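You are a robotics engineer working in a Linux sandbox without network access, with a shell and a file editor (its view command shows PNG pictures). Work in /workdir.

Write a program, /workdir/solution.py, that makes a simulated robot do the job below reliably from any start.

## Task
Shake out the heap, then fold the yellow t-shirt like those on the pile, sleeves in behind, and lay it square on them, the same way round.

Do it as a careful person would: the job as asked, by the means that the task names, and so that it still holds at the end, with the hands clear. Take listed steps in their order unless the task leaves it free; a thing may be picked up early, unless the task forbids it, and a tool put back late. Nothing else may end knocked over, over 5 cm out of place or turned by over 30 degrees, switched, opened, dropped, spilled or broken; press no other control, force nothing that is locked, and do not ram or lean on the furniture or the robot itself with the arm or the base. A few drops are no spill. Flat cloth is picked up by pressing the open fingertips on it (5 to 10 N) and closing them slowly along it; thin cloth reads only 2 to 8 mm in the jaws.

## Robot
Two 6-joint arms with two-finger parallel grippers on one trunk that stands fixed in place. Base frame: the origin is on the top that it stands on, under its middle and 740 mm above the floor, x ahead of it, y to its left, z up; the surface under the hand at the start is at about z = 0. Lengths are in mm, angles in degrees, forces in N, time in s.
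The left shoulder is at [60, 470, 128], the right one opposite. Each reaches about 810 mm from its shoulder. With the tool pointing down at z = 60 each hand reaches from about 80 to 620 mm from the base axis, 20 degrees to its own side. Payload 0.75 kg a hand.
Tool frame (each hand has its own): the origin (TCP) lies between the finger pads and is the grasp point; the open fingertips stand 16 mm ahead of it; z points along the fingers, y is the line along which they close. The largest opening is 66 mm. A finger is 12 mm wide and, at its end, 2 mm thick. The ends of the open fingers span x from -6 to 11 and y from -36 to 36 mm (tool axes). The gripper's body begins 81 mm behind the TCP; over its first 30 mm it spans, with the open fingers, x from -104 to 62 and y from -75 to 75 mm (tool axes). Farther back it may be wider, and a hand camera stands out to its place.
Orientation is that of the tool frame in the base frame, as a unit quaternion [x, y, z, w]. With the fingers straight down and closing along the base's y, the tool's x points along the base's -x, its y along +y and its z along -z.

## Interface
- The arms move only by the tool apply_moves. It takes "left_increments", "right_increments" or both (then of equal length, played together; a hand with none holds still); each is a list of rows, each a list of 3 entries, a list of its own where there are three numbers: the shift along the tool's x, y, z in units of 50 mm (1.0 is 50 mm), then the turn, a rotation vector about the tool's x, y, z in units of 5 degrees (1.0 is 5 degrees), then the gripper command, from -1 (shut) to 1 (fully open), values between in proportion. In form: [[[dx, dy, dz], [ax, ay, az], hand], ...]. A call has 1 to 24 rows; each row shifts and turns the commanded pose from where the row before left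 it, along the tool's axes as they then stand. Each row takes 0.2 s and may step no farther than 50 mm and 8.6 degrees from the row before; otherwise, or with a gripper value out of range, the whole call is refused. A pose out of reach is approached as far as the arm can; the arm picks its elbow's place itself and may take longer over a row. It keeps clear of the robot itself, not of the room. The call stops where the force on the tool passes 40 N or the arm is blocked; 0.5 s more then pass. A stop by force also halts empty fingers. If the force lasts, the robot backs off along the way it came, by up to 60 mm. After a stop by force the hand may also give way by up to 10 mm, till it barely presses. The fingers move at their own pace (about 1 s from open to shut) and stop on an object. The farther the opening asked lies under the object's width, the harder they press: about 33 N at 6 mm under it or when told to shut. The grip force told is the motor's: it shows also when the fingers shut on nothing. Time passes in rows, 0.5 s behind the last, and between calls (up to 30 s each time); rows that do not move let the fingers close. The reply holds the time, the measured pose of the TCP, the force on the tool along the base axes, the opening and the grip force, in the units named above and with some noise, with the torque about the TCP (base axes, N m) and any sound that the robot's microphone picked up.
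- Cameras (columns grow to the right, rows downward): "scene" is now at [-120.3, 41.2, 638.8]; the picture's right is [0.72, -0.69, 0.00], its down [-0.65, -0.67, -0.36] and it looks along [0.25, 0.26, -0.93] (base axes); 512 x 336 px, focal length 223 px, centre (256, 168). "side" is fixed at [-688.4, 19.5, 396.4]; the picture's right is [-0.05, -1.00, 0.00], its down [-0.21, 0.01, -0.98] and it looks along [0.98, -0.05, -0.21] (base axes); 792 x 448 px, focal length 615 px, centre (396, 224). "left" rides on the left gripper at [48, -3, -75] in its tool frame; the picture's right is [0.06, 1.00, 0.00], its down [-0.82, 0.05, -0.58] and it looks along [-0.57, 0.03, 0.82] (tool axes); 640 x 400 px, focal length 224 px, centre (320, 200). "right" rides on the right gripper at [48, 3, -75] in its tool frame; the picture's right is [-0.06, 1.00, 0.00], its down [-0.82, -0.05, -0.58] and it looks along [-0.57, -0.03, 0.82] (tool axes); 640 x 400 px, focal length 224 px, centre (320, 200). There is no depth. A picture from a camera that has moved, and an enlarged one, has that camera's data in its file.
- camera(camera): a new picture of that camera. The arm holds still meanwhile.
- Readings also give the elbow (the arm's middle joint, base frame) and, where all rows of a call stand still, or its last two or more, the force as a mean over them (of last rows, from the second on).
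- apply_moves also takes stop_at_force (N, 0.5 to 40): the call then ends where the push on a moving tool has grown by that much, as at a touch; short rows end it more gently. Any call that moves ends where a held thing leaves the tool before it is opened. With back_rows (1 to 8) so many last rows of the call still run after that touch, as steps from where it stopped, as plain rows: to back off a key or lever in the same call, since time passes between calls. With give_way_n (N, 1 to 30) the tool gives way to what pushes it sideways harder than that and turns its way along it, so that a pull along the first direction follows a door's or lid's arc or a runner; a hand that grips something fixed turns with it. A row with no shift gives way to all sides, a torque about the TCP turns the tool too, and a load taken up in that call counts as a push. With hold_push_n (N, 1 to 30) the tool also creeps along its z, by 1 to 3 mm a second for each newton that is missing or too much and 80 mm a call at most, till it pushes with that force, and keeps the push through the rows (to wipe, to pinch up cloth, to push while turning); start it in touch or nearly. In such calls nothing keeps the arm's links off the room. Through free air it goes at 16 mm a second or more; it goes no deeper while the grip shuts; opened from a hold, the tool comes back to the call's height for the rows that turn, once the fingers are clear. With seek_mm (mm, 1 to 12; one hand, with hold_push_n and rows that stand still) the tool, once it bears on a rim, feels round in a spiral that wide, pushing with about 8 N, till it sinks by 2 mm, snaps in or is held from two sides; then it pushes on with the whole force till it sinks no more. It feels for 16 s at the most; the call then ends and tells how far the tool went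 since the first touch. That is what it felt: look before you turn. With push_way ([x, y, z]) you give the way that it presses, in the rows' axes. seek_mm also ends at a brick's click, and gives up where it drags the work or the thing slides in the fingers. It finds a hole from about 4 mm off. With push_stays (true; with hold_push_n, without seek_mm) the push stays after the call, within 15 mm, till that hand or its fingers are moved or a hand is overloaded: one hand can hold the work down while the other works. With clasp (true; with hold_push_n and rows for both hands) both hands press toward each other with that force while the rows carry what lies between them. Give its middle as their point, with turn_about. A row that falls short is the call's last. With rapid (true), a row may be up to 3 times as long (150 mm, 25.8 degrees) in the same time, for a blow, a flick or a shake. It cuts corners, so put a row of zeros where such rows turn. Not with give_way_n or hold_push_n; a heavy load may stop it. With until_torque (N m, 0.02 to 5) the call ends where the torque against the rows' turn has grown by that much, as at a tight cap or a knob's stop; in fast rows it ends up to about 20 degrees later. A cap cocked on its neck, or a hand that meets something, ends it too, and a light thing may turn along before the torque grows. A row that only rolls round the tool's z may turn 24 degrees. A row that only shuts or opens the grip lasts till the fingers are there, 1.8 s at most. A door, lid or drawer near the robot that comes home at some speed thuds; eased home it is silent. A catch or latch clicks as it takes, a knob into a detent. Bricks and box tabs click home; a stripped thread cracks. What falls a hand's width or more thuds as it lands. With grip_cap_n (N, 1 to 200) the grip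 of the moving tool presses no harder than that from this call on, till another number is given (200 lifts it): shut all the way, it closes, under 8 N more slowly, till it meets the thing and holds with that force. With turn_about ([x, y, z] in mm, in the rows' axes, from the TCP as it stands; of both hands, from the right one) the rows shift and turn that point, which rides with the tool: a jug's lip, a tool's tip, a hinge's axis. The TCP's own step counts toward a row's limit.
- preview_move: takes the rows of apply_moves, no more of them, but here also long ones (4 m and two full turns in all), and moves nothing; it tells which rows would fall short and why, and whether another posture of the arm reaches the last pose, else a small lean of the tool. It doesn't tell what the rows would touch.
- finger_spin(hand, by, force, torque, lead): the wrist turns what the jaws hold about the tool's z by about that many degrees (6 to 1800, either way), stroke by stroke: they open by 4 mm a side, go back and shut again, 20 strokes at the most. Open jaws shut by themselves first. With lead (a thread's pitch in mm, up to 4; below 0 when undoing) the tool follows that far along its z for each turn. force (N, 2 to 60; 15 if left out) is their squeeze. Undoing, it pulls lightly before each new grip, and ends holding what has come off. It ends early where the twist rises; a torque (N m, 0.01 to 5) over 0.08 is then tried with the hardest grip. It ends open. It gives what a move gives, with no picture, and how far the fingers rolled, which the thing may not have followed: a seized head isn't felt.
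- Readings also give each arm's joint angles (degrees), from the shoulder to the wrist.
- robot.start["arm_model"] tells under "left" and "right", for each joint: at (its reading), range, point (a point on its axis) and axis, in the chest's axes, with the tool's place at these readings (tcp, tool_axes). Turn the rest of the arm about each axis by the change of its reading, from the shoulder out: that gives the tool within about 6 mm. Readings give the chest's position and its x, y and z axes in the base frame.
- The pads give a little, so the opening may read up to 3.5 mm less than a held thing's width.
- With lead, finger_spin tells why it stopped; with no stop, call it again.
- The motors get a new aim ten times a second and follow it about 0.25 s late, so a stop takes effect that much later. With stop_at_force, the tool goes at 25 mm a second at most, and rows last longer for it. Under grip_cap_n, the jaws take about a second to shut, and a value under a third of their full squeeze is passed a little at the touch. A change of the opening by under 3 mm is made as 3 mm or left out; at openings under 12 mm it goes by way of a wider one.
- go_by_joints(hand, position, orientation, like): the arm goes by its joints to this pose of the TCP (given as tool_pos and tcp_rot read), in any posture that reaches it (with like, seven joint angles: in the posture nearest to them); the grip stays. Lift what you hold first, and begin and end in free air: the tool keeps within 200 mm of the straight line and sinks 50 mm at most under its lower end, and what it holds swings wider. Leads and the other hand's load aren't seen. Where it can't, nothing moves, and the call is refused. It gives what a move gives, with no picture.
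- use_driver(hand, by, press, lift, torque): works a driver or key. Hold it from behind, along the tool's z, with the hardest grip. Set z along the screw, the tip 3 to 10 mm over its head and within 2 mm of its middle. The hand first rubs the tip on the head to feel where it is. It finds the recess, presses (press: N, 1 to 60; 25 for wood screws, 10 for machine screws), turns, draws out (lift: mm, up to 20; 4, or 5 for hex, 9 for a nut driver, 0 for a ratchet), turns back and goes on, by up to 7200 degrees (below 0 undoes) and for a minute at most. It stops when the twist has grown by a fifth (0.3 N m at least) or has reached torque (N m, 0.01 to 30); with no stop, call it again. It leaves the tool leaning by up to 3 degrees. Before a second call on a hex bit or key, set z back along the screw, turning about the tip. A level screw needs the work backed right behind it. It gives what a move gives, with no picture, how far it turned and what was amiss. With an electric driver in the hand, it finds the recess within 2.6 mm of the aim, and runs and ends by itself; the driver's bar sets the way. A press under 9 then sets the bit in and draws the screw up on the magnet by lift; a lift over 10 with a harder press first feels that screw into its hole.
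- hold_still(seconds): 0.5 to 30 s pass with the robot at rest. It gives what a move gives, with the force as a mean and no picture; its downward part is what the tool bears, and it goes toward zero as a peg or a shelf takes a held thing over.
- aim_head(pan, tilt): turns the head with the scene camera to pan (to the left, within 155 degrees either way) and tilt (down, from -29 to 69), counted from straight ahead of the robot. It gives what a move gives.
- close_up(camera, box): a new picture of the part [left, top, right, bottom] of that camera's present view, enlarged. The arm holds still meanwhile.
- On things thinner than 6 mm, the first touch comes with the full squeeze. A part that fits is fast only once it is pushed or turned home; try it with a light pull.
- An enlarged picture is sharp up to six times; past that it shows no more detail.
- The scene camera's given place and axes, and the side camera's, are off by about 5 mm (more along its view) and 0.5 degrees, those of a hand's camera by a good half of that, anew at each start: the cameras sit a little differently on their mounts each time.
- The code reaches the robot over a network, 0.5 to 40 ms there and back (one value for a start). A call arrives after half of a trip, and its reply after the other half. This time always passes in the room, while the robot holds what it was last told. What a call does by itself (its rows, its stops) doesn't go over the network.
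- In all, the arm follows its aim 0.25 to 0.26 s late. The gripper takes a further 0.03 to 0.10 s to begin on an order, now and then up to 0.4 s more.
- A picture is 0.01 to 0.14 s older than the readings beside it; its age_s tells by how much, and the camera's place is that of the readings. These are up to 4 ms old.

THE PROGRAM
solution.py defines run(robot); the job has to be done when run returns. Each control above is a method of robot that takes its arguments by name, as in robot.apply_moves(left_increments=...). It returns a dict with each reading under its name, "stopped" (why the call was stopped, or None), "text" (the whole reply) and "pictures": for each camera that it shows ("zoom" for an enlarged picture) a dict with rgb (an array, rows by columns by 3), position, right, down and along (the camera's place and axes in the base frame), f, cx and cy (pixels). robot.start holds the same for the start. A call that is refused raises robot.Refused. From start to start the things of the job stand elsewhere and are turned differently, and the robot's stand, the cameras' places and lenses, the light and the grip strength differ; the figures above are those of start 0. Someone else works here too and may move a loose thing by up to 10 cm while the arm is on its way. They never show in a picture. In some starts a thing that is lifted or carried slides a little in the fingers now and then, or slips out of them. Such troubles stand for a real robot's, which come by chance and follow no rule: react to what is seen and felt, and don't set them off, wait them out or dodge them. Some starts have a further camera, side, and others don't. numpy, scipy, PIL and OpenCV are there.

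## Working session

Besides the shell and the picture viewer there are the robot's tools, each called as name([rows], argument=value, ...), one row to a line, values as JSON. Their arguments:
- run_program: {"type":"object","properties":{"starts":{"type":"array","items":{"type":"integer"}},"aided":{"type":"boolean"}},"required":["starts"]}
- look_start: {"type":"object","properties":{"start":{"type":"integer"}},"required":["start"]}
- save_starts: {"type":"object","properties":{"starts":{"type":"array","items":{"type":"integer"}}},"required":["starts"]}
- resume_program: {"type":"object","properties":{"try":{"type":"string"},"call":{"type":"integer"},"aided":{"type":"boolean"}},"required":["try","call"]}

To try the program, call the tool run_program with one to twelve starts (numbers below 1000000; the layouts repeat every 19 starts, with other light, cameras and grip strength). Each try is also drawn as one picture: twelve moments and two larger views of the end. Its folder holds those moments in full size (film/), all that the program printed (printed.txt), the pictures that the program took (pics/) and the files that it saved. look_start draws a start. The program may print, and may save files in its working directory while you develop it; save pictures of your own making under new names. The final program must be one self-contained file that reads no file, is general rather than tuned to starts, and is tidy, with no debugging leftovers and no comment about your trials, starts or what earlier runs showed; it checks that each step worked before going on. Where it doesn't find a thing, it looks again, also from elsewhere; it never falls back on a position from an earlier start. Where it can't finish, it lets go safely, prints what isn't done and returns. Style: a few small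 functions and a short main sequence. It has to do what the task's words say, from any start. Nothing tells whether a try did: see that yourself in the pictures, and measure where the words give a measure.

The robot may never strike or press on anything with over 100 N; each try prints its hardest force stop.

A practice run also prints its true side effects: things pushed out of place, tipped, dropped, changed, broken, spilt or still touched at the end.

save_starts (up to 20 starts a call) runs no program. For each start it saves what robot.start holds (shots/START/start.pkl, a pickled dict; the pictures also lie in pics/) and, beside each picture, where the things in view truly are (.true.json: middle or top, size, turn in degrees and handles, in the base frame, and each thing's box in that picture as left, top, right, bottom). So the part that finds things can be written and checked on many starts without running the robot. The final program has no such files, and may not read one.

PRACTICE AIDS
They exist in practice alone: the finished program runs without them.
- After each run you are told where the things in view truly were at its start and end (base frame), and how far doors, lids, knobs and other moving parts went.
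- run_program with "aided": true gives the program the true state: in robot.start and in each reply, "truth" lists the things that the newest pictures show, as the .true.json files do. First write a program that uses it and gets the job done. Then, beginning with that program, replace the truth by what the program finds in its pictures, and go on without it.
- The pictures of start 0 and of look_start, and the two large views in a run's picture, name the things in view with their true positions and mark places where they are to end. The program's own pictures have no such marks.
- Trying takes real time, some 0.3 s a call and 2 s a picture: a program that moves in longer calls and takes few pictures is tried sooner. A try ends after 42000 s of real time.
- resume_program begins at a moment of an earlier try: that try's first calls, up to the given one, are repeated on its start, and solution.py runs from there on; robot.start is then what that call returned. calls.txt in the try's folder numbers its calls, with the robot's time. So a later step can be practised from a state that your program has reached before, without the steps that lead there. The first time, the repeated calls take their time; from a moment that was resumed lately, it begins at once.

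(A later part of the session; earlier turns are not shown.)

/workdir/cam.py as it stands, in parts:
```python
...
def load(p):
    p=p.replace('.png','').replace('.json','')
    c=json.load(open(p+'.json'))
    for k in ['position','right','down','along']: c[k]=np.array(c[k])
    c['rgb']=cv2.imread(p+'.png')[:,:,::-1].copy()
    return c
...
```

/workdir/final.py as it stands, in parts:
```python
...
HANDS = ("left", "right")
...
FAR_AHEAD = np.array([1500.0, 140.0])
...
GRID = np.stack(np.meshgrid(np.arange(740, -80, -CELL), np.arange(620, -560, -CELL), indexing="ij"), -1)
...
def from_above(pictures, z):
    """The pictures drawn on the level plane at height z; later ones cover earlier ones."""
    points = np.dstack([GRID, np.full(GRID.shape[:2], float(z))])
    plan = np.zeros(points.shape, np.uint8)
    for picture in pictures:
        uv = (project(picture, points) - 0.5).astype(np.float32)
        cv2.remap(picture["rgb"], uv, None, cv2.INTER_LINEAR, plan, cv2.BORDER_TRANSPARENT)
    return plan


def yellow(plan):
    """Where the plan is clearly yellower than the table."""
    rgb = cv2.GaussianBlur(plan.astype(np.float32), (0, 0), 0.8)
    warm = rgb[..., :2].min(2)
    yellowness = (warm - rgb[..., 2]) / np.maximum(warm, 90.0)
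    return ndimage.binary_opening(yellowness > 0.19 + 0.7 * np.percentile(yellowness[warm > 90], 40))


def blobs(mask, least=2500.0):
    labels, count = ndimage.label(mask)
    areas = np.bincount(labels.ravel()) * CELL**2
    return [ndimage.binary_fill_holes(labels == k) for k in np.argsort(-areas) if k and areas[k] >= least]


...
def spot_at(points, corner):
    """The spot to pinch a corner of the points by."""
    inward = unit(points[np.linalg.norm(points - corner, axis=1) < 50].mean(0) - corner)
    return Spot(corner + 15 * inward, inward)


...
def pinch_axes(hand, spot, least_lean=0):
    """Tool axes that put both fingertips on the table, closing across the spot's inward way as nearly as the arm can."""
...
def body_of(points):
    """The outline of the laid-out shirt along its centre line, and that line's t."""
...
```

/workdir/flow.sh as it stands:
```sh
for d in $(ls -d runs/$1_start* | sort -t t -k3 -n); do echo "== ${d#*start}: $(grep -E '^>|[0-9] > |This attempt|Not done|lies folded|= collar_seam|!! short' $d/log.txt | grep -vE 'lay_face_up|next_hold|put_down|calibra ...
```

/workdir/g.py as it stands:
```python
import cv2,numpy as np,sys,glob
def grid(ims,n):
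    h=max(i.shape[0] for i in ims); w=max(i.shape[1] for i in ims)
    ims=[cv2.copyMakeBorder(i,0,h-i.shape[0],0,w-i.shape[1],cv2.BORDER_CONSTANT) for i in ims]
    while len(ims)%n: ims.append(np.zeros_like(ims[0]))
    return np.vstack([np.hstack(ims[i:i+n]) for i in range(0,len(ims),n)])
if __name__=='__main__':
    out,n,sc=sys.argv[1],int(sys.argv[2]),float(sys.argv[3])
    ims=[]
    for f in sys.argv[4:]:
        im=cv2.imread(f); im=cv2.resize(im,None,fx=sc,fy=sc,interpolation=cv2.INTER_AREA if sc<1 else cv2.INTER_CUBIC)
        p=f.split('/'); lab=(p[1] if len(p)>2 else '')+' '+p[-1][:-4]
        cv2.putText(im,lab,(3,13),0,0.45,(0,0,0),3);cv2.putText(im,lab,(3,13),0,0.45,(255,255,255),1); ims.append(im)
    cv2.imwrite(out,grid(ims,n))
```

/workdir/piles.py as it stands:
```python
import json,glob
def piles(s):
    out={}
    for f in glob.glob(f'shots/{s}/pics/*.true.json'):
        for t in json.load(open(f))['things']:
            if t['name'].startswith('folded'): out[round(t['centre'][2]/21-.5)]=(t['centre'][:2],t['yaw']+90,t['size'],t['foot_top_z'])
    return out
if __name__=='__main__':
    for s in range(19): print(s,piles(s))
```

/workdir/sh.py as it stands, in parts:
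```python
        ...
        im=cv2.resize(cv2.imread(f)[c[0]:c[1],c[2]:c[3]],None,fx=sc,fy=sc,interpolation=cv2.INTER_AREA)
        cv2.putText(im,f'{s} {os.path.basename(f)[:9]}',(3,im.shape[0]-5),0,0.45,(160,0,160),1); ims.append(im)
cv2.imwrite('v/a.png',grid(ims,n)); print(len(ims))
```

```bash
cd /workdir; sh flow.sh 046; python3 ev.py 046 | cut -c5-; python3 sl.py 046 | head -24 | awk 'NF>10'
```

```text
== 171: pick_up@8 ends@16 drape@49 drape@58 LAY@75 U@90 X@103   = collar_seam [(132,26) 0.03] !! the collar does not show in the middle of the far edge. take_back@139 pick_up@162 ends@168 drape@183 ends@201 drape@216 ends@235 drape@250 ends@268 drape@284 ends@302 drape@317 ends@336 
== 172: pick_up@8 ends@19 drape@52 LAY@69 U@85 X@98 !! the shirt stands out beyond the pile's edges. take_back@137 pick_up@159 ends@168 drape@183 ends@202 drape@217 ends@235 drape@250 ends@270 drape@285 ends@304 drape@319 
== 173: pick_up@8 ends@17 drape@49 LAY@65 ends@86 drape@102 drape@118 LAY@134 ends@157 drape@172 drape@188 LAY@205 ends@227 drape@243 drape@259 LAY@275 !! the shirt does not lie flat and face up. pick_up@301 ends@309 drape@323 
== 174: pick_up@8 ends@18 drape@49 ends@67 drape@81 drape@96 LAY@112 U@128 X@141   = collar_seam [(114,4) 0.03] The shirt lies folded on the pile. 
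== 175: pick_up@7 ends@16 drape@48 LAY@63 U@79 X@94 !! the shirt stands out beyond the pile's edges. take_back@126 pick_up@148 ends@154 drape@169 ends@187 drape@203 ends@221 drape@236 ends@254 drape@270 drape@279 drape@288 drape@308   !! short n: row 15 (row 15: joint 2 at its end (1 is at the shoulder   !! short n: row 1 (row 1: joint 2 at its end (1 is at the shoulder);   !! short n: row 1 (row 1: joint 2 at its end (1 is at the shoulder);   !! short n: row 1 (row 1: joint 2 at its end (1 is at the shoulder);   !! short n: row 1 (row 1: joint 2 at its end (1 is at the shoulder);   !! short n: row 1 (row 1: joint 2 at its end (1 is at the shoulder);   !! short n: row 1 (row 1: joint 2 at its end (1 is at the shoulder);   !! short n: row 1 (row 1: joint 2 at its end (1 is at the shoulder);   !! short n: row 1 (row 1: joint 2 at its end (1 is at the shoulder);   !! short n: row 1 (row 1: joint 2 at its end (1 is at the shoulder);   !! short n: row 1 (row 1: joint 2 at its end (1 is at the shoulder);   !! short n: row 1 (row 1: joint 2 at its end (1 is at the shoulder);   !! short n: row 1 (row 1: joint 2 at its end (1 is at the shoulder); !! the way is out of reach. pick_up@332 
== 176: pick_up@7 ends@17 drape@49 drape@58 LAY@74 U@90 X@111   = collar_seam [(128,18) 0.03] !! the collar does not show in the middle of the far edge. take_back@146 pick_up@168 ends@176 drape@191 drape@207 LAY@223 ends@244 drape@260 drape@275 LAY@291 U@307 X@328 
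== 178: pick_up@7 ends@16 drape@48 drape@64 drape@73 drape@84 LAY@101 U@116 X@130 !! the shirt stands out beyond the pile's edges. take_back@167 pick_up@189 ends@203 drape@234 ends@253 drape@268 drape@284 LAY@300 U@316 X@329 
== 180: pick_up@9 ends@18 drape@51 ends@70 drape@86 drape@102 LAY@118 U@133 X@146 !! the shirt stands out beyond the pile's edges. take_back@183 pick_up@206 ends@212 drape@227 ends@246 drape@262   !! short n: row 5 (row 5: the arm would meet the other arm; short by   !! short n: row 1 (row 1: the arm would meet the other arm; short by   !! short n: row 1 (row 1: the arm would meet the other arm; short by   !! short n: row 1 (row 1: the arm would meet the other arm; short by   !! short n: row 1 (row 1: the arm would meet the other arm; short by   !! short n: row 1 (row 1: the arm would meet the other arm; short by   !! short n: row 1 (row 1: the arm would meet the other arm; short by drape@291   !! short n: row 17 (row 17: the arm is stretched; short by 3.0 mm an   !! short n: row 1 (row 1: the arm is stretched; short by 8.0 mm and    !! short n: row 1 (row 1: the arm is stretched; short by 5.0 mm and    !! short n: row 1 (row 1: the arm is stretched; short by 9.0 mm and    !! short n: row 1 (row 1: the arm is stretched; short by 10.0 mm and   !! short n: row 1 (row 1: the arm is stretched; short by 10.0 mm and   !! short n: row 1 (row 1: the arm is stretched; short by 6.0 mm and    !! short n: row 1 (row 1: the arm is stretched; short by 9.0 mm and    !! short n: row 1 (row 1: the arm is stretched; short by 11.0 mm and   !! short n: row 1 (row 1: the arm is stretched; short by 12.0 mm and   !! short n: row 1 (row 1: the arm is stretched; short by 11.0 mm and   !! short n: row 1 (row 1: the arm is stretched; short by 11.0 mm and   !! short n: row 1 (row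 1: the arm is stretched; short by 9.0 mm and  !! the way is out of reach. pick_up@326 ends@332 
== 181: pick_up@8 ends@17 drape@49 ends@67 drape@82 drape@97 LAY@113 U@128 X@142   = collar_seam [(106,-10) 0.03] The shirt lies folded on the pile. 
== 183: pick_up@8 ends@17 drape@52 LAY@69 U@84 X@97   = collar_seam [(120,-2) 0.03] The shirt lies folded on the pile. 
== 184: pick_up@7 ends@16 drape@46 ends@64 drape@79 drape@95 LAY@115 ends@136 drape@150 !! the shirt slipped out of the fingers. pick_up@168 ends@174 drape@188 ends@206 drape@220 LAY@236 !! the shirt slipped out of the fingers. pick_up@252 ends@258 drape@273 drape@289 LAY@308 ends@330 
== 188: pick_up@8 ends@17 drape@67 drape@84 LAY@100 ends@122 drape@136 drape@152 LAY@168 U@183 X@197 !! the shirt stands out beyond the pile's edges. take_back@233 pick_up@255 ends@261 drape@276 drape@291 !! the fingers did not catch the cloth. pick_up@319 ends@324 
171 seen [ 2. -3.] moved (array([-3.,  1.]), 0.0) NR,FR,FL,NL [-98. -95.] [ 117. -101.] [107. 117.] [-121.   81.] neck [121.  27.] 40.0 hem [101.  48.] [114. -58.] top 75.0 ctr [ 2. -2.]
172 seen [-30.   3.] moved (array([-38.,   6.]), -4.0) NR,FR,FL,NL [-153. -103.] [  67. -137.] [ 60. 103.] [-161.   89.] neck [78. -6.] 43.0 hem [55. 74.] [  65. -126.] top 78.0 ctr [-46.  -7.]
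174 seen [7. 5.] moved (array([0., 0.]), 0.0) NR,FR,FL,NL [-119.  -82.] [  88. -108.] [ 91. 120.] [-117.  102.] neck [109.   8.] 46.0 hem [102.  83.] [ 99. -67.] top 84.0 ctr [-11.   6.]
175 seen [-4. -8.] moved (array([0., 0.]), 0.0) NR,FR,FL,NL [-130. -100.] [  92. -118.] [ 78. 124.] [-121.   86.] neck [111. -10.] 43.0 hem [100.  79.] [ 95. -68.] top 79.0 ctr [-16. -10.]
176 seen [ 6. -6.] moved (array([-6.,  4.]), 1.0) NR,FR,FL,NL [-109.  -97.] [122. -94.] [109. 108.] [-102.   95.] neck [124.  16.] 41.0 hem [113.  42.] [101. -60.] top 80.0 ctr [-3. -1.]
178 seen [-1. -1.] moved (array([0., 0.]), 0.0) NR,FR,FL,NL [-123.  -87.] [ 83. -99.] [ 81. 133.] [-114.   99.] neck [112.  47.] 43.0 hem [96. 77.] [ 93. -45.] top 79.0 ctr [-14.  17.]
180 seen [-1.  1.] moved (array([0., 0.]), 0.0) NR,FR,FL,NL [-123.  -92.] [  86. -114.] [ 93. 123.] [-119.  101.] neck [109.  -2.] 43.0 hem [101. 104.] [ 88. -50.] top 77.0 ctr [-14.   5.]
181 seen [-4.  6.] moved (array([0., 0.]), 0.0) NR,FR,FL,NL [-122.  -80.] [105. -90.] [ 93. 115.] [-122.   96.] neck [105.  -7.] 47.0 hem [98. 60.] [104. -34.] top 76.0 ctr [-13.   6.]
183 seen [-8.  3.] moved (array([0., 0.]), 0.0) NR,FR,FL,NL [-113. -106.] [110. -99.] [ 97. 109.] [-128.   82.] neck [118.  -4.] 43.0 hem [88. 49.] [115. -69.] top 75.0 ctr [-10.  -2.]
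188 seen [ 0. -3.] moved (array([-4., -1.]), -3.0) NR,FR,FL,NL [-122.  -81.] [ 103. -106.] [100. 109.] [-106.  106.] neck [119.  -9.] 41.0 hem [99. 56.] [101. -30.] top 78.0 ctr [-8.  6.]
Ropen Rdist Rslv  after wR | Lopen Ldist Lslv after wL | farW angle x
    2    81   167   140  5.8 |    21   101   170   155  4.4 |   205     1   191 046/181
   11    85   164   154  6.1 |     5   107   173   157  5.8 |   208    16    99 046/183
   12    96   156   139  5.7 |    40    94   179   201  6.8 |   242   -14   161 046/175
   19    93   162   148  5.5 |    31    93   168   158  5.5 |   236    -5   183 046/180
   22    75   154   161  4.9 |    20    97   168   149  5.8 |   215    28   188 046/188
   23   105   132   128  6.1 |    -7    97   183   173  5.5 |   218    -5    76 046/171
   24    86   163   147  5.2 |    -6    98   170   166  7.3 |   201     7   178 046/176
   30    86   161   141  5.0 |    21    90   174   158  6.0 |   228   -11   105 046/174
   40    91   156   155  3.2 |    12    97   176   146  6.3 |   240    17    97 046/172
   43   103   161   148  5.4 |    17    69   147   152  6.1 |   232   -26   134 046/178
[[ 1.    0.4  -0.19  0.21 -0.63 -0.2  -0.67 -0.4  -0.38  0.41  0.45 -0.2
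 [ 0.45  0.5  -0.13 -0.02 -0.39  0.62 -0.48 -0.03  0.22  0.2   1.   -0.43
```

```bash
cd /workdir; python3 - <<'E'
import glob,cv2,os
from g import grid
ims=[]
for s in (171,172,175):
    fs=sorted(glob.glob(f'runs/046_start{s}/p*.png')); k=[i for i,f in enumerate(fs) if 'take_back' in f][0]
    row=[]
    for f in fs[k+1:k+11]:
        im=cv2.resize(cv2.imread(f)[20:380,50:430],None,fx=.5,fy=.5,interpolation=cv2.INTER_AREA); cv2.putText(im,f'{s} {os.path.basename(f)[:9]}',(3,im.shape[0]-5),0,0.45,(160,0,160),1); row.append(im)
    ims+=row
cv2.imwrite('v/a.png',grid(ims,10))
E
for s in 171 172 175; do echo == $s; sed -n '/> take_back/,$p' runs/046_start$s/log.txt | grep -E "LOOK.*(next_hold|ends)|fit_draped|pinch \[" | cut -c1-125 | sed 's/= fit_draped \[\([0-9.]*\).*/fit \1/' | head -16; done
```

```text
== 171
  pinch [ {l:[(178,182) (0.96,-0.28)]} 0.50] 
   LOOK p14_take_by_ends [[[403 305 2] [496 371 2] [280 166 54] [287 88 2]] [210 157 7] 0.34 68]
  pinch [ {r:[(197,107) (0.87,0.50)]} 0.40] 
   LOOK p15_next_hold [[[462 271 2] [589 337 2] [604 34 8] [459 -35 12]] [564 -38 20] 0.43 57]
  fit 0.73
  pinch [ {l:[(397,199) (1.00,-0.08)]} 0.40] 
   LOOK p16_take_by_ends [[[481 358 31] [357 254 32] [217 78 17] [349 27 4]] [280 29 38] 0.35 73]
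  pinch [ {r:[(259,35) (0.71,0.70)]} 0.40] 
   LOOK p17_next_hold [[[570 331 8] [426 267 2] [380 -53 10] [525 -38 7]] [632 -93 37] 0.58 48]
  fit 0.84
  pinch [ {l:[(350,215) (0.95,-0.32)]} 0.40] 
   LOOK p18_take_by_ends [[[370 311 2] [492 379 3] [359 52 35] [209 92 5]] [221 96 20] 0.39 58]
  pinch [ {r:[(252,24) (0.37,0.93)]} 0.40] 
   LOOK p19_next_hold [[[434 245 6] [580 349 8] [639 -15 1.00] [566 -115 7]] [501 -70 9] 0.49 56]
  fit 0.78
  pinch [ {l:[(379,195) (1.00,-0.07)]} 0.40] 
== 172
  pinch [ {l:[(181,120) (0.97,0.24)]} 0.50] 
   LOOK p13_take_by_ends [[[384 282 6] [463 375 7] [243 113 40] [135 129 15]] [235 50 12] 0.44 56]
  pinch [ {r:[(225,18) (0.57,0.82)]} 0.40] 
   LOOK p14_next_hold [[[442 261 2] [567 329 6] [514 -10 30] [437 -57 11]] [610 -87 18] 0.50 59]
  fit 0.84
  pinch [ {l:[(393,200) (0.97,-0.25)]} 0.40] 
   LOOK p15_take_by_ends [[[503 392 2] [379 313 16] [278 147 1.00] [250 224 23]] [194 104 9] 0.31 64]
  pinch [ {r:[(201,94) (0.76,0.65)]} 0.40] 
   LOOK p16_next_hold [[[602 347 2] [457 282 4] [428 -55 9] [626 26 53]] [641 -103 14] 0.47 58]
  fit 0.83
  pinch [ {l:[(395,231) (0.98,-0.22)]} 0.40] 
   LOOK p17_take_by_ends [[[316 307 3] [491 373 5] [206 187 9] [294 31 1.00]] [214 79 23] 0.40 50]
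  pinch [ {r:[(224,27) (0.70,0.72)]} 0.40] 
   LOOK p18_next_hold [[[422 253 2] [590 343 9] [420 71 5] [440 -60 10]] [585 -77 18] 0.50 44]
  fit 0.85
  pinch [ {l:[(385,196) (1.00,0.03)]} 0.40] 
== 175
  pinch [ {l:[(149,149) (1.00,0.04)]} 0.50] 
   LOOK p13_take_by_ends [[[370 289 2] [521 335 18] [262 98 39] [247 142 1.00]] [206 130 6] 0.36 58]
  pinch [ {r:[(236,26) (0.41,0.91)]} 0.40] 
   LOOK p14_next_hold [[[441 272 2] [580 338 12] [577 -28 34] [478 -65 3]] [555 -71 22] 0.46 59]
  fit 0.81
  pinch [ {l:[(383,216) (0.97,-0.25)]} 0.40] 
   LOOK p15_take_by_ends [[[486 380 2] [325 285 8] [266 89 1.00] [245 135 21]] [159 90 21] 0.37 57]
  pinch [ {r:[(170,91) (0.82,0.58)]} 0.40] 
   LOOK p16_next_hold [[[592 355 6] [426 261 5] [425 -79 12] [589 11 33]] [623 -110 38] 0.52 57]
  fit 0.86
  pinch [ {l:[(370,219) (0.94,-0.34)]} 0.40] 
   LOOK p17_take_by_ends [[[428 267 1.00] [513 393 9] [293 171 1.00] [196 64 1.00]] [226 76 9] 0.35 53]
  pinch [ {r:[(199,71) (0.98,0.19)]} 0.40] 
   LOOK p18_next_hold [[[419 242 4] [607 356 16] [482 41 44] [632 -102 24]] [608 -63 18] 0.43 60]
  fit 0.84
  pinch [ {l:[(379,212) (0.99,-0.15)]} 0.40] 
```

View /workdir/v/a.png

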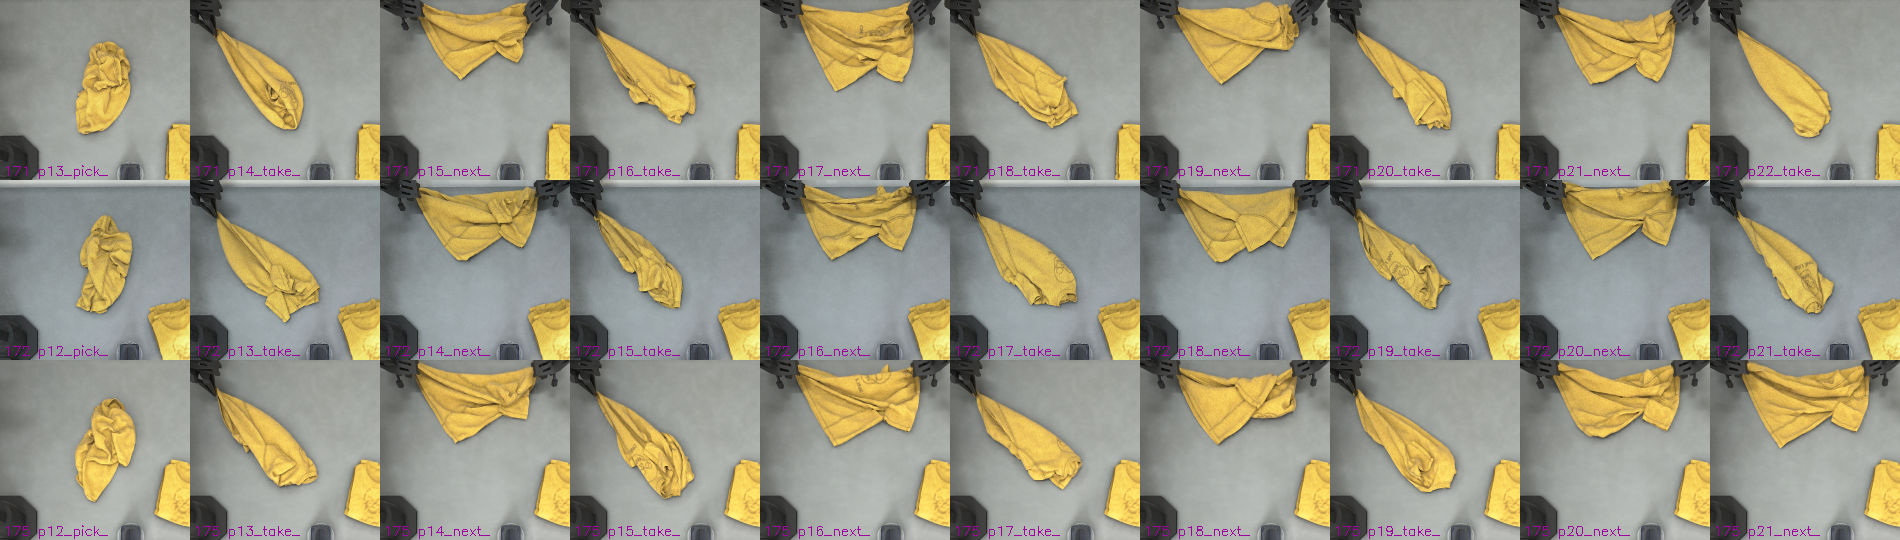

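```bash
cd /workdir; cat > nf.py <<'E'
"""failed fits: what the hands hold and what the nearest tip is"""
import sys,glob,pickle,os
from final import *
rows=[]
for r in sys.argv[1].split(','):
  for d in sorted(glob.glob(f'runs/{r}_start*')):
    if not os.path.exists(d+'/data.pkl'): continue
    log=open(d+'/log.txt').read()
    for o in pickle.load(open(d+'/data.pkl','rb')):
        if 'next_hold' not in o['name']: continue
        seg=log.split('LOOK '+o['name'])[1].split('LOOK')[0]
        m=re.search(r'fit_draped \[([0-9.]+)',seg)
        if not m or '= next_hold' in seg: continue
        t=[t for t in o['truth'] or [] if t['name']=='yellow t-shirt']
        if not t: continue
        O=np.array(t[0]['own_corners'])[:,:2]; N=np.array(t[0]['neck'][:2])
        pl=cv2.imread(f"{d}/{o['name']}.png")[...,::-1]; B=[b for b in blobs(yellow(pl)) if GRID[b][:,0].max()>520]
        if not B: continue
        P=GRID[B[0]]; tips={h:o['tips'][h][:2] for h in HANDS}
        sp=spot_at(P,P[np.argmax(np.linalg.norm(P-FAR_AHEAD,axis=1))])
        def what(p):
            dd=np.linalg.norm(np.vstack([O,N])-p,axis=1); k=np.argmin(dd); return ['H','H','c','c','n'][k]+f'{dd[k]:<3.0f}'
        near=np.linalg.norm(P-sp.place+15*sp.inward,axis=1)<40; ang=360*near.sum()*4/(math.pi*1600)
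        print(r,d.split('start')[-1].rjust(3),o['name'][:3],m[1],'L',what(tips['left']),'R',what(tips['right']),'tip',what(sp.place),'dL %.0f dR %.0f span %.0f ang %.0f'%(*[np.linalg.norm(sp.place-tips[h]) for h in HANDS],np.linalg.norm(tips['left']-tips['right']),ang),'Rreach' if pinch_axes('right',sp) is not None else '-')
E
python3 nf.py 034,035,036,038,039,040,046 | sort -k12,12n
```

```text
039 143 p05 0.33 L n11  R H5   tip c56  dL 242 dR 241 span 456 ang 172 -
046 172 p20 0.81 L H14  R n13  tip H68  dL 268 dR 396 span 449 ang 103 -
046 172 p16 0.83 L H31  R n14  tip H81  dL 269 dR 401 span 453 ang 111 -
040 163 p14 0.79 L H10  R n35  tip H50  dL 270 dR 384 span 495 ang 111 -
046 184 p05 0.77 L c9   R H12  tip c11  dL 278 dR 385 span 474 ang 119 -
046 171 p15 0.73 L H43  R n81  tip H97  dL 280 dR 368 span 447 ang 105 Rreach
046 171 p23 0.80 L H27  R n60  tip H34  dL 287 dR 383 span 474 ang 109 Rreach
046 171 p21 0.84 L H55  R n13  tip H60  dL 290 dR 428 span 488 ang 120 -
046 180 p17 0.76 L H42  R n73  tip H68  dL 293 dR 365 span 474 ang 128 Rreach
046 175 p14 0.81 L H63  R n82  tip H81  dL 294 dR 407 span 483 ang 105 -
046 175 p18 0.84 L H27  R c2   tip H50  dL 297 dR 403 span 475 ang 112 Rreach
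046 172 p14 0.84 L H82  R n31  tip H78  dL 298 dR 391 span 490 ang 147 Rreach
046 172 p22 0.79 L H32  R n23  tip H34  dL 298 dR 373 span 468 ang 121 Rreach
036 118 p09 0.69 L H15  R c7   tip H13  dL 299 dR 358 span 482 ang 111 Rreach
038 144 p14 0.96 L H6   R n66  tip H9   dL 300 dR 468 span 492 ang 98 -
046 175 p16 0.86 L H42  R n6   tip H70  dL 302 dR 416 span 484 ang 111 -
046 172 p18 0.85 L H53  R n55  tip H68  dL 305 dR 390 span 486 ang 146 Rreach
038 130 p17 0.83 L H3   R n19  tip H16  dL 309 dR 409 span 503 ang 105 Rreach
046 171 p19 0.78 L H57  R c64  tip H74  dL 310 dR 395 span 486 ang 114 Rreach
046 171 p17 0.84 L H66  R n7   tip H92  dL 315 dR 421 span 461 ang 108 Rreach
038 146 p05 0.49 L c86  R H9   tip H93  dL 319 dR 222 span 480 ang 153 Rreach
039 146 p05 0.55 L c73  R H2   tip H122 dL 319 dR 223 span 467 ang 144 Rreach
035 115 p08 0.66 L n40  R H5   tip c10  dL 320 dR 357 span 462 ang 119 Rreach
040 169 p14 0.82 L H21  R c76  tip c10  dL 320 dR 350 span 475 ang 121 Rreach
040 140 p16 0.67 L n47  R H18  tip c9   dL 322 dR 370 span 479 ang 121 Rreach
036 122 p06 0.66 L c11  R H18  tip n103 dL 324 dR 434 span 364 ang 133 -
034 103 p06 0.69 L c11  R c9   tip H63  dL 328 dR 297 span 477 ang 124 Rreach
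036 118 p07 0.94 L H12  R n43  tip H7   dL 328 dR 457 span 518 ang 106 -
040 163 p16 0.88 L H3   R n99  tip c13  dL 329 dR 370 span 503 ang 118 Rreach
034 105 p13 0.71 L H16  R c20  tip c10  dL 332 dR 375 span 500 ang 111 Rreach
039 143 p08 0.44 L H3   R c9   tip n90  dL 332 dR 212 span 497 ang 162 Rreach
036 122 p12 0.71 L H12  R c10  tip c10  dL 333 dR 341 span 503 ang 133 Rreach
034 101 p11 0.71 L c34  R H8   tip H9   dL 345 dR 292 span 453 ang 108 Rreach
036 116 p07 0.62 L c24  R H12  tip H16  dL 345 dR 308 span 476 ang 111 Rreach
034 111 p05 0.64 L c5   R H10  tip H5   dL 348 dR 320 span 496 ang 120 Rreach
040 141 p17 0.74 L c50  R H45  tip c13  dL 348 dR 321 span 476 ang 126 Rreach
035 114 p09 0.81 L c95  R H18  tip c13  dL 349 dR 334 span 505 ang 130 Rreach
035 119 p05 0.69 L c27  R H4   tip H12  dL 349 dR 306 span 494 ang 114 Rreach
046 180 p05 0.61 L c13  R H7   tip H14  dL 350 dR 302 span 482 ang 109 Rreach
039 138 p05 0.59 L c24  R c9   tip H16  dL 352 dR 288 span 467 ang 117 Rreach
035 112 p06 0.79 L H33  R n47  tip c6   dL 357 dR 322 span 485 ang 119 Rreach
038 131 p11 0.85 L c38  R c11  tip H7   dL 357 dR 545 span 432 ang 115 -
046 174 p05 0.62 L c7   R c14  tip H7   dL 360 dR 310 span 512 ang 106 Rreach
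040 148 p16 0.74 L H11  R n28  tip c14  dL 363 dR 308 span 449 ang 119 Rreach
034 102 p09 0.75 L c69  R H8   tip H8   dL 365 dR 304 span 488 ang 105 Rreach
046 184 p13 0.92 L H36  R n32  tip c7   dL 370 dR 318 span 482 ang 112 Rreach
038 130 p05 0.58 L c8   R H13  tip H8   dL 373 dR 289 span 520 ang 116 Rreach
034 101 p08 0.82 L c58  R H12  tip c6   dL 376 dR 335 span 505 ang 141 Rreach
036 114 p12 0.66 L c12  R c13  tip H20  dL 376 dR 306 span 499 ang 101 Rreach
040 145 p15 0.84 L H79  R n40  tip c7   dL 379 dR 289 span 505 ang 118 Rreach
034 108 p05 0.77 L c36  R H5   tip H10  dL 382 dR 318 span 491 ang 107 Rreach
035 113 p05 0.76 L c16  R H22  tip H16  dL 382 dR 294 span 476 ang 102 Rreach
035 128 p16 0.65 L c50  R H13  tip H11  dL 384 dR 297 span 460 ang 100 Rreach
039 139 p05 0.68 L c1   R H19  tip H13  dL 386 dR 303 span 523 ang 113 Rreach
046 181 p05 0.85 L n57  R H6   tip H12  dL 387 dR 322 span 471 ang 103 Rreach
038 142 p05 0.80 L c23  R H9   tip c12  dL 404 dR 329 span 458 ang 111 Rreach
035 122 p05 0.81 L c86  R H13  tip H13  dL 409 dR 305 span 510 ang 107 Rreach
036 114 p05 0.57 L c10  R H11  tip H106 dL 409 dR 184 span 495 ang 134 Rreach
034 103 p09 0.82 L n44  R H4   tip H36  dL 413 dR 278 span 478 ang 119 Rreach
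034 109 p05 0.73 L c14  R H2   tip c12  dL 415 dR 342 span 484 ang 113 Rreach
046 178 p19 0.76 L c17  R H26  tip c9   dL 419 dR 268 span 452 ang 144 Rreach
038 129 p06 0.75 L c19  R H9   tip c10  dL 430 dR 423 span 306 ang 121 Rreach
035 113 p13 0.80 L c9   R H21  tip c52  dL 435 dR 416 span 346 ang 137 Rreach
034 100 p10 0.80 L c19  R H13  tip c45  dL 446 dR 410 span 348 ang 123 Rreach
035 115 p06 0.85 L H11  R H20  tip n43  dL 460 dR 416 span 292 ang 129 Rreach
039 150 p16 0.81 L H17  R c10  tip c17  dL 460 dR 441 span 362 ang 128 Rreach
038 134 p05 0.76 L c14  R H13  tip c86  dL 466 dR 241 span 517 ang 108 Rreach
034 102 p14 0.85 L c16  R H28  tip c7   dL 469 dR 312 span 486 ang 122 Rreach
038 134 p07 0.85 L c94  R H17  tip c8   dL 473 dR 355 span 467 ang 105 Rreach
040 153 p05 0.55 L n10  R H89  tip H14  dL 477 dR 140 span 467 ang 107 Rreach
034 102 p12 0.79 L H8   R c22  tip c14  dL 485 dR 392 span 331 ang 114 Rreach
036 125 p05 0.80 L c2   R H15  tip c6   dL 497 dR 347 span 447 ang 105 Rreach
```

```bash
cd /workdir; python3 - <<'E'
import glob,cv2,os,re
from g import grid
ims=[]
for s in (173,176,184,188,178):
    log=open(f'runs/046_start{s}/log.txt').read()
    for f in sorted(glob.glob(f'runs/046_start{s}/p*lay_face*.png')):
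        n=os.path.basename(f)[:-4]; seg=log.split('LOOK '+n)[1].split('LOOK')[0]
        print(s,n[:3],seg.split('\n')[0][:85],*re.findall(r'= (?:body_of|print_offset|collar_of|lies_flat) (.*)',seg)[:4])
        im=cv2.resize(cv2.imread(f)[40:350,90:410],None,fx=.85,fy=.85,interpolation=cv2.INTER_AREA); cv2.putText(im,f'{s} {n[:3]}',(3,im.shape[0]-5),0,0.5,(160,0,160),1); ims.append(im)
cv2.imwrite('v/a.png',grid(ims,7))
E
grep -n -B7 "slipped" runs/046_start184/log.txt | cut -c1-190 | head -40
```

```text
173 p06  [[[100 300 4] [101 -37 7] [440 -66 1.00] [482 301 1.00]] [578 129 2] 0.92 38] [<a=-0 92..586 L=494> 132]
173 p10  [[[96 -49 5] [102 309 3] [459 334 1.00] [454 -52 1.00]] [577 137 2] 0.94 34] [<a=1 92..587 L=495> 128]
173 p14  [[[101 307 8] [93 -41 11] [439 -59 1.00] [447 299 1.00]] [574 119 2] 0.93 32] [<a=-2 83..577 L=494> 135]
173 p18  [[[85 -34 5] [103 311 7] [493 332 5] [458 -54 1.00]] [566 134 2] 0.91 38] [<a=-1 82..574 L=492> 137]
176 p07  [[[94 300 2] [97 -40 9] [440 -57 1.00] [474 297 1.00]] [566 122 2] 0.93 32] [<a=-0 92..573 L=482> 123] 2 [121 2] True
176 p18  [[[94 -43 10] [99 286 2] [451 285 1.00] [465 -38 1.00]] [569 102 2] 0.90 29] [<a=-3 87..574 L=487> 131]
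176 p22  [[[110 297 2] [92 -50 9] [441 -56 1.00] [475 330 5]] [562 129 2] 0.90 31] [<a=1 97..572 L=475> 119] 0.37 [119 2] True
184 p09  [[[100 -36 11] [96 295 13] [475 297 2] [463 -28 1.00]] [570 163 2] 0.92 29] [<a=3 91..587 L=497> 128]
184 p20  [[[102 -52 2] [100 295 9] [476 298 1.00] [490 -51 2]] [571 103 2] 0.91 31] [<a=-2 82..578 L=496> 130]
188 p08  [[[111 -54 9] [82 284 2] [416 288 1.00] [459 -31 1.00]] [564 145 2] 0.91 30] [<a=5 99..588 L=489> 110]
188 p12  [[[80 299 2] [110 -54 10] [459 -38 4] [451 311 1.00]] [572 166 2] 0.91 33] [<a=7 106..590 L=484> 104] 0.15 [100 2] True
178 p09  [[[83 299 5] [95 -37 2] [427 -36 1.00] [429 303 3]] [565 139 2] 0.89 41] [<a=0 88..575 L=487> 125] 3 [133 3] True
178 p23  [[[82 306 9] [86 -38 11] [430 -39 1.00] [479 311 6]] [561 144 2] 0.91 32] [<a=1 88..569 L=481> 130] 2 [132 2] True
86-      take_by_ends t=150.8 real=2920 | l (535,402,32) e(-5,2,-2) ln=1 F(-8,1,0) w=3.9 g=33 | r (156,89,3) e(-3,3,0) ln=1 F(2,13,9) w=1.3 g=33
87-> drape t= 150.8
88-      drape t=154.2 real=3008 | l (310,379,390) e(0,0,0) ln=14 F(0,-1,0) w=3.9 g=33 | r (260,-83,379) e(0,0,0) ln=24 F(-1,-4,-5) w=0.0 g=25 STOP stopped in row 11 (right hand): the held t
89-> put_down t= 154.2
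90-      put_down t=158.1 real=3071 | l (310,379,390) e(0,0,0) ln=14 F(0,0,0) w=3.9 g=33 | r (329,-397,190) e(0,2,4) ln=1 F(-1,1,4) w=33.0 g=0
91-      put_down t=163.4 real=3152 | l (500,100,34) e(0,0,0) ln=1 F(-17,14,-1) w=3.9 g=33 | r (329,-398,188) e(0,2,3) ln=1 F(0,0,2) w=33.0 g=0
92-      put_down t=166.9 real=3175 | l (359,439,213) e(8,-1,-2) ln=1 F(10,-1,3) w=66.0 g=0 | r (329,-400,187) e(0,0,2) ln=1 F(3,0,4) w=66.0 g=0
93:This attempt failed: the shirt slipped out of the fingers.
--
135-      lay_face_up t=234.8 real=4107 | l (314,271,0.80) e(1,2,2) ln=0 F(1,0,15) w=39.0 g=0 | r (290,-41,2) e(2,0,1) ln=0 F(1,1,11) w=39.3 g=0
136-      lay_face_up t=236.5 real=4135 | l (310,265,1.00) e(-2,-3,2) ln=0 F(-3,-1,14) w=2.3 g=32 | r (282,-36,2) e(-5,4,1) ln=1 F(-3,2,9) w=1.6 g=33
137-> lay_out t= 236.5
138-      lay_out t=241.9 real=4203 | l (610,269,504) e(0,-6,-11) ln=89 F(-9,3,-9) w=2.3 g=33 | r (611,-31,498) e(1,4,-17) ln=102 F(-15,-2,0) w=1.6 g=33
139-      lay_out t=246.8 real=4261 | l (154,284,36) e(0,0,0) ln=6 F(0,0,0) w=2.1 g=33 | r (156,-35,28) e(0,0,0) ln=1 F(1,6,2) w=0.0 g=24 STOP stopped in row 19 (right hand): the held thing 
140-> put_down t= 246.8
141-      put_down t=250.9 real=4278 | l (345,437,212) e(-4,-3,-3) ln=1 F(-7,0,-5) w=66.0 g=0 | r (326,-396,175) e(-3,3,-9) ln=1 F(-1,0,-5) w=66.0 g=0
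142:This attempt failed: the shirt slipped out of the fingers.
```

View /workdir/v/a.png

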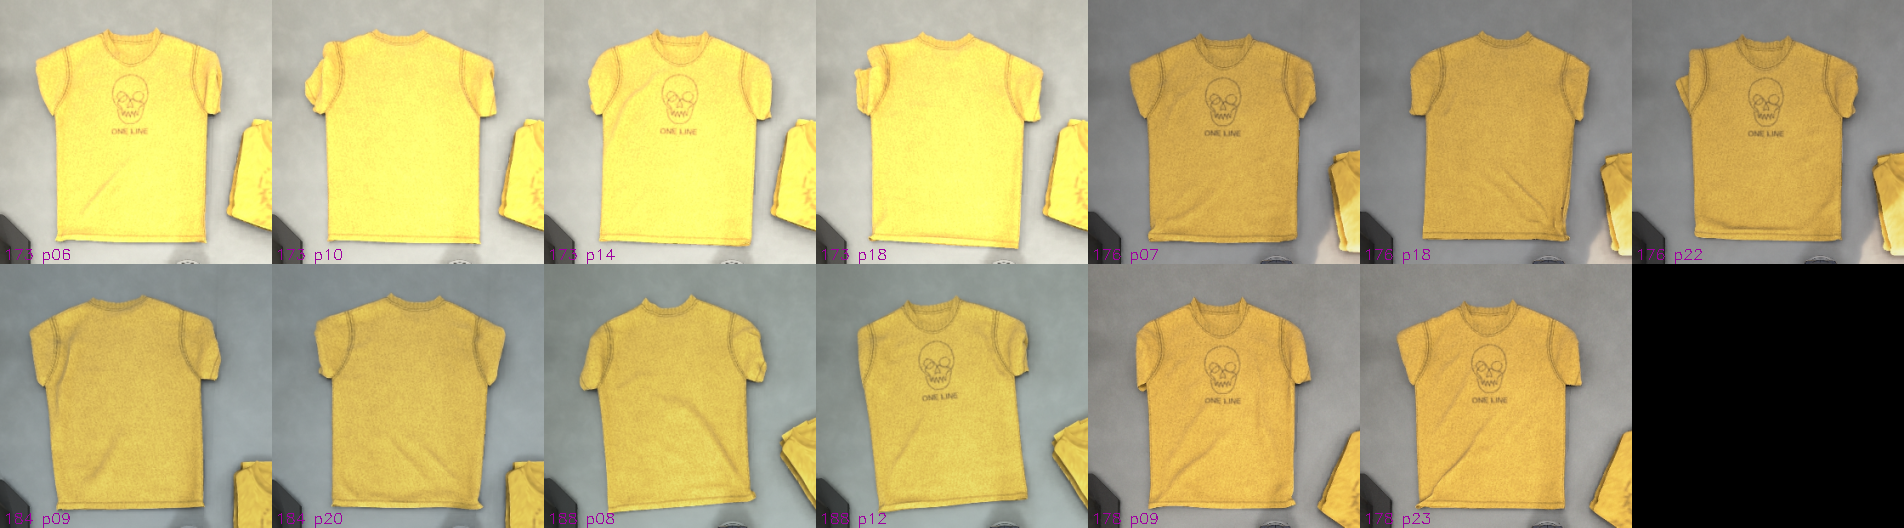

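```bash
cd /workdir; cat > inkt.py <<'E'
import sys,glob,pickle,os
from final import *
def lines(ch,mask):
    g=cv2.GaussianBlur(ch.astype(np.float32),(0,0),0.5)+1
    return (1-g/cv2.morphologyEx(g,cv2.MORPH_CLOSE,np.ones((5,5))))*ndimage.binary_erosion(mask,iterations=6)
rows=[]
for d in sorted(glob.glob('runs/0[2-4]*_start*')):
    if not os.path.exists(d+'/data.pkl'): continue
    for o in pickle.load(open(d+'/data.pkl','rb')):
        if 'lay_face_up' not in o['name']: continue
        t=[t for t in o['truth'] or [] if t['name']=='yellow t-shirt']
        if not t or t[0]['lies_open']<0.8: continue
        O=np.array(t[0]['own_corners']); up=O[0,1]>O[1,1]
        pl=cv2.imread(f"{d}/{o['name']}.png")[...,::-1]; m=blobs(yellow(pl))[0]
        try: shape,centre=body_of(GRID[m])
        except Mishap: continue
        S,T=GRID@shape.along-shape.near,GRID@shape.across-centre; box=(S>240)&(S<400)&(abs(T)<48)
        v=[]
        for ch in (pl[...,0],pl[...,1],pl.astype(float).sum(2)):
            L=lines(ch,m); cell=np.array([[np.sort(L[(S>=240+16*i)&(S<256+16*i)&(T>=-48+16*j)&(T<-32+16*j)])[-2] for j in range(6)] for i in range(10)])
            v.append(np.percentile(cell,70))
        rows.append((up,*v,*np.median(pl[m],0),d[5:],o['name'][:3]))
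pickle.dump(rows,open('ink.pkl','wb'))
for k,n in ((1,'red'),(2,'green'),(3,'sum')):
    U=sorted([r for r in rows if r[0]],key=lambda r:r[k]); D=sorted([r for r in rows if not r[0]],key=lambda r:-r[k])
    print(n,len(U),len(D),'up lowest',[(round(r[k],3),r[7],int(r[4]),int(r[5]),int(r[6])) for r in U[:6]],'median',np.median([r[k] for r in U]).round(3),'\n   down highest',[(round(r[k],3),r[7],int(r[4])) for r in D[:5]])
E
python3 inkt.py | sed 's/np.float32//g; s/np.float64//g'
```

```text
red 152 36 up lowest [((0.093), '046_start173', 255, 246, 112), ((0.096), '046_start173', 255, 247, 113), ((0.135), '040_start153', 254, 228, 111), ((0.135), '027_start33', 239, 200, 94), ((0.136), '034_start101', 231, 185, 79), ((0.139), '036_start122', 253, 204, 90)] median 0.194 
   down highest [((0.066), '035_start115', 209), ((0.064), '046_start176', 208), ((0.064), '026_start26', 197), ((0.064), '021_start2', 224), ((0.061), '034_start103', 210)]
green 152 36 up lowest [((0.182), '035_start113', 232, 203, 104), ((0.185), '040_start153', 254, 228, 111), ((0.185), '027_start33', 239, 200, 94), ((0.185), '046_start173', 255, 247, 113), ((0.186), '034_start109', 252, 201, 89), ((0.188), '036_start113', 233, 206, 104)] median 0.215 
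   down highest [((0.078), '046_start176', 208), ((0.078), '021_start2', 224), ((0.078), '035_start114', 221), ((0.076), '035_start115', 209), ((0.076), '033_start47', 225)]
sum 152 36 up lowest [((0.146), '046_start173', 255, 247, 113), ((0.15), '046_start173', 255, 246, 112), ((0.152), '040_start153', 254, 228, 111), ((0.166), '034_start109', 252, 201, 89), ((0.169), '027_start33', 239, 200, 94), ((0.169), '035_start113', 232, 203, 104)] median 0.207 
   down highest [((0.078), '046_start176', 208), ((0.078), '021_start2', 224), ((0.077), '035_start115', 209), ((0.074), '035_start114', 221), ((0.074), '026_start26', 197)]
```

```bash
cd /workdir; for s in 175 180 188; do echo == $s; grep -m1 -B12 -A2 -E '!! short|did not catch' runs/046_start$s/log.txt | cut -c1-215 | grep -v LOOK | sed 's/real=[0-9]* //; s/^ *//'; done; grep -B8 -A1 'row 17' runs/046_start180/log.txt | cut -c1-200 | sed 's/real=[0-9]* //; s/^ *//'
```

```text
== 175
= fit_draped [0.91 [[(501,-136) (-0.57,-0.81) True] [(434,-77) (-0.81,-0.57) True] [(370,196) (-0.98,-0.17) True] [(422,280) (-0.99,0.17) False]]]
= next_hold {l:[(427,-59) (0.88,0.48)] r:[(487,-84) (0.36,0.93)]}
pinch [ {l:[(427,-59) (0.88,0.48)] r:[(487,-84) (0.36,0.93)]}] 
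lay_face_up t=303.5 | l (428,-59,6) e(0,0,5) ln=50 F(-9,16,10) w=38.9 g=0 | r (489,-84,4) e(1,0,2) ln=8 F(-6,-3,9) w=39.7 g=0
lay_face_up t=305.2 | l (426,-63,6) e(0,-4,6) ln=51 F(-8,16,10) w=1.1 g=33 | r (491,-84,1.25) e(3,0,1) ln=8 F(8,5,10) w=2.7 g=4
lay_face_up t=306.8 | l (437,-55,6) e(0,-1,5) ln=50 F(-3,-2,11) w=38.9 g=0 | r (491,-84,1.25) e(3,0,1) ln=8 F(7,4,10) w=2.7 g=4
lay_face_up t=308.5 | l (437,-60,6) e(0,-7,6) ln=51 F(2,-18,10) w=1.9 g=33 | r (491,-84,1.15) e(3,0,1) ln=8 F(4,1,11) w=2.7 g=3
> drape t= 308.5
!! no posture right (635,101,30)
!! no posture right (635,101,30)
drape t=314.1 | l (281,235,389) e(3,-6,-7) ln=21 F(5,-6,9) w=1.6 g=33 | r (283,188,362) e(5,14,-34) ln=77 F(6,17,6) w=2.4 g=4
drape t=317.6 | l (604,171,22) e(-5,0,-8) ln=32 F(-10,4,1) w=1.6 g=33 | r (599,107,20) e(0,0,0) ln=63 F(-6,-7,3) w=2.7 g=4
!! short n: row 15 (row 15: joint 2 at its end (1 is at the shoulder); short by 9.0 mm and 6.0 degrees)
drape t=318.4 | l (609,170,22) e(-5,0,-9) ln=33 F(-10,4,1) w=1.6 g=33 | r (599,105,19) e(0,0,0) ln=62 F(-11,-11,2) w=2.7 g=4
!! short n: row 1 (row 1: joint 2 at its end (1 is at the shoulder); short by 11.0 mm and 5.0 degrees)
== 180
> drape t= 262.6
drape t=268.0 | l (173,315,439) e(4,0,0) ln=32 F(6,0,10) w=3.1 g=32 | r (123,-160,432) e(5,9,-7) ln=17 F(3,9,9) w=3.1 g=6
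drape t=271.8 | l (627,377,23) e(-8,-1,-7) ln=36 F(-11,1,1) w=3.1 g=32 | r (629,-110,20) e(-5,-1,-10) ln=36 F(-12,-6,0) w=3.1 g=6
> next_hold t= 271.8
= fit_draped [0.89 [[(501,-143) (-0.54,-0.83) True] [(434,-72) (-0.82,-0.55) True] [(359,185) (-0.98,-0.21) True] [(434,285) (-0.98,0.20) False]]]
= next_hold {l:[(435,-72) (0.84,0.54)] r:[(442,-77) (0.66,0.75)]}
pinch [ {l:[(435,-72) (0.84,0.54)] r:[(442,-77) (0.66,0.75)]}] 
lay_face_up t=277.2 | l (453,-53,5) e(18,19,4) ln=50 F(-11,34,12) w=37.1 g=0 | r (460,-100,4) e(17,-23,2) ln=29 F(-17,-29,11) w=37.1 g=0
lay_face_up t=277.8 | l (453,-52,6) e(0,0,0) ln=51 F(2,-6,0) w=37.1 g=0 | r (461,-101,5) e(0,0,0) ln=29 F(-15,-11,0) w=39.4 g=0 STOP stopped in row 1 (left hand): the force on the tool passed its lim
lay_face_up t=279.4 | l (453,-53,6) e(0,0,-2) ln=51 F(3,-6,0) w=3.5 g=23 | r (461,-101,5) e(0,0,-1) ln=29 F(-13,-9,0) w=0.0 g=23
lay_face_up t=281.0 | l (447,-56,6) e(-6,-3,-1) ln=50 F(-3,2,0) w=3.5 g=24 | r (454,-76,28) e(0,0,0) ln=1 F(17,12,1) w=39.8 g=0
!! short n: row 5 (row 5: the arm would meet the other arm; short by 13.0 mm and 0.0 degrees)
lay_face_up t=281.8 | l (447,-56,6) e(-6,-3,-1) ln=50 F(-7,10,0) w=3.5 g=24 | r (454,-76,28) e(0,0,0) ln=1 F(17,10,1) w=39.8 g=0
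!! short n: row 1 (row 1: the arm would meet the other arm; short by 20.0 mm and 2.0 degrees)
== 188
= fit_draped [0.95 [[(277,311) (-0.70,0.70) True] [(276,-39) (-0.70,-0.70) True] [(628,380) (0.00,1.00) False] [(625,-112) (-0.00,-1.00) False]]]
= next_hold {l:[(288,299) (0.67,-0.74)] r:[(304,-33) (0.67,0.74)]}
pinch [ {l:[(288,299) (0.67,-0.74)] r:[(304,-33) (0.67,0.74)]}] 
lay_face_up t=305.8 | l (291,299,2) e(3,0,0) ln=0 F(0,0,4) w=39.6 g=0 | r (305,-33,7) e(0,0,6) ln=0 F(2,3,19) w=38.8 g=0
lay_face_up t=306.5 | l (292,299,0.70) e(3,0,3) ln=0 F(0,2,16) w=39.4 g=0 | r (305,-33,7) e(0,0,6) ln=0 F(1,2,19) w=38.8 g=0
lay_face_up t=308.2 | l (292,299,0.00) e(3,0,1) ln=0 F(2,0,6) w=3.1 g=24 | r (300,-30,5) e(-3,2,0) ln=0 F(0,2,8) w=0.0 g=18
lay_face_up t=309.7 | l (292,298,-0.10) e(3,0,1) ln=0 F(2,1,8) w=3.1 g=24 | r (310,-23,7) e(-1,1,6) ln=0 F(1,3,19) w=39.3 g=0
lay_face_up t=312.0 | l (292,298,-0.10) e(3,0,1) ln=0 F(3,2,9) w=3.1 g=24 | r (308,-21,6) e(-4,2,2) ln=0 F(-1,1,8) w=0.9 g=1
lay_face_up t=313.5 | l (292,298,-0.10) e(3,0,1) ln=0 F(2,2,8) w=3.1 g=24 | r (319,-15,7) e(-1,0,6) ln=0 F(2,4,19) w=39.3 g=0
lay_face_up t=315.2 | l (292,298,-0.10) e(3,0,1) ln=0 F(1,1,8) w=3.1 g=24 | r (315,-13,5) e(-5,2,2) ln=0 F(-3,-2,10) w=0.0 g=19
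> put_down t= 315.2
put_down t=319.2 | l (349,438,211) e(-1,-2,-4) ln=1 F(-4,0,-4) w=65.5 g=0 | r (330,-396,176) e(0,3,-9) ln=2 F(8,3,1) w=66.0 g=0
This attempt failed: the fingers did not catch the cloth.
> lay_face_up t= 319.2
> pick_up t= 319.2
!! no posture right (200,238,505)
!! no posture right (200,238,505)
!! no posture right (635,124,30)
!! no posture right (585,129,32)
!! no posture right (610,127,31)
!! no posture right (635,124,30)
drape t=297.4 | l (260,126,465) e(-9,-14,-12) ln=32 F(-6,-8,-11) w=3.5 g=23 | r (271,128,458) e(1,9,-19) ln=70 F(5,13,-1) w=2.7 g=32
drape t=301.6 | l (202,234,501) e(-3,-15,-4) ln=31 F(0,-20,10) w=4.7 g=27 | r (202,233,494) e(0,0,0) ln=98 F(4,17,5) w=2.3 g=32
!! short n: row 17 (row 17: the arm is stretched; short by 3.0 mm and 8.0 degrees)
drape t=302.3 | l (202,235,499) e(-3,-15,-6) ln=30 F(-3,-18,-7) w=4.7 g=27 | r (201,222,512) e(0,0,0) ln=99 F(2,4,0) w=2.3 g=32
```

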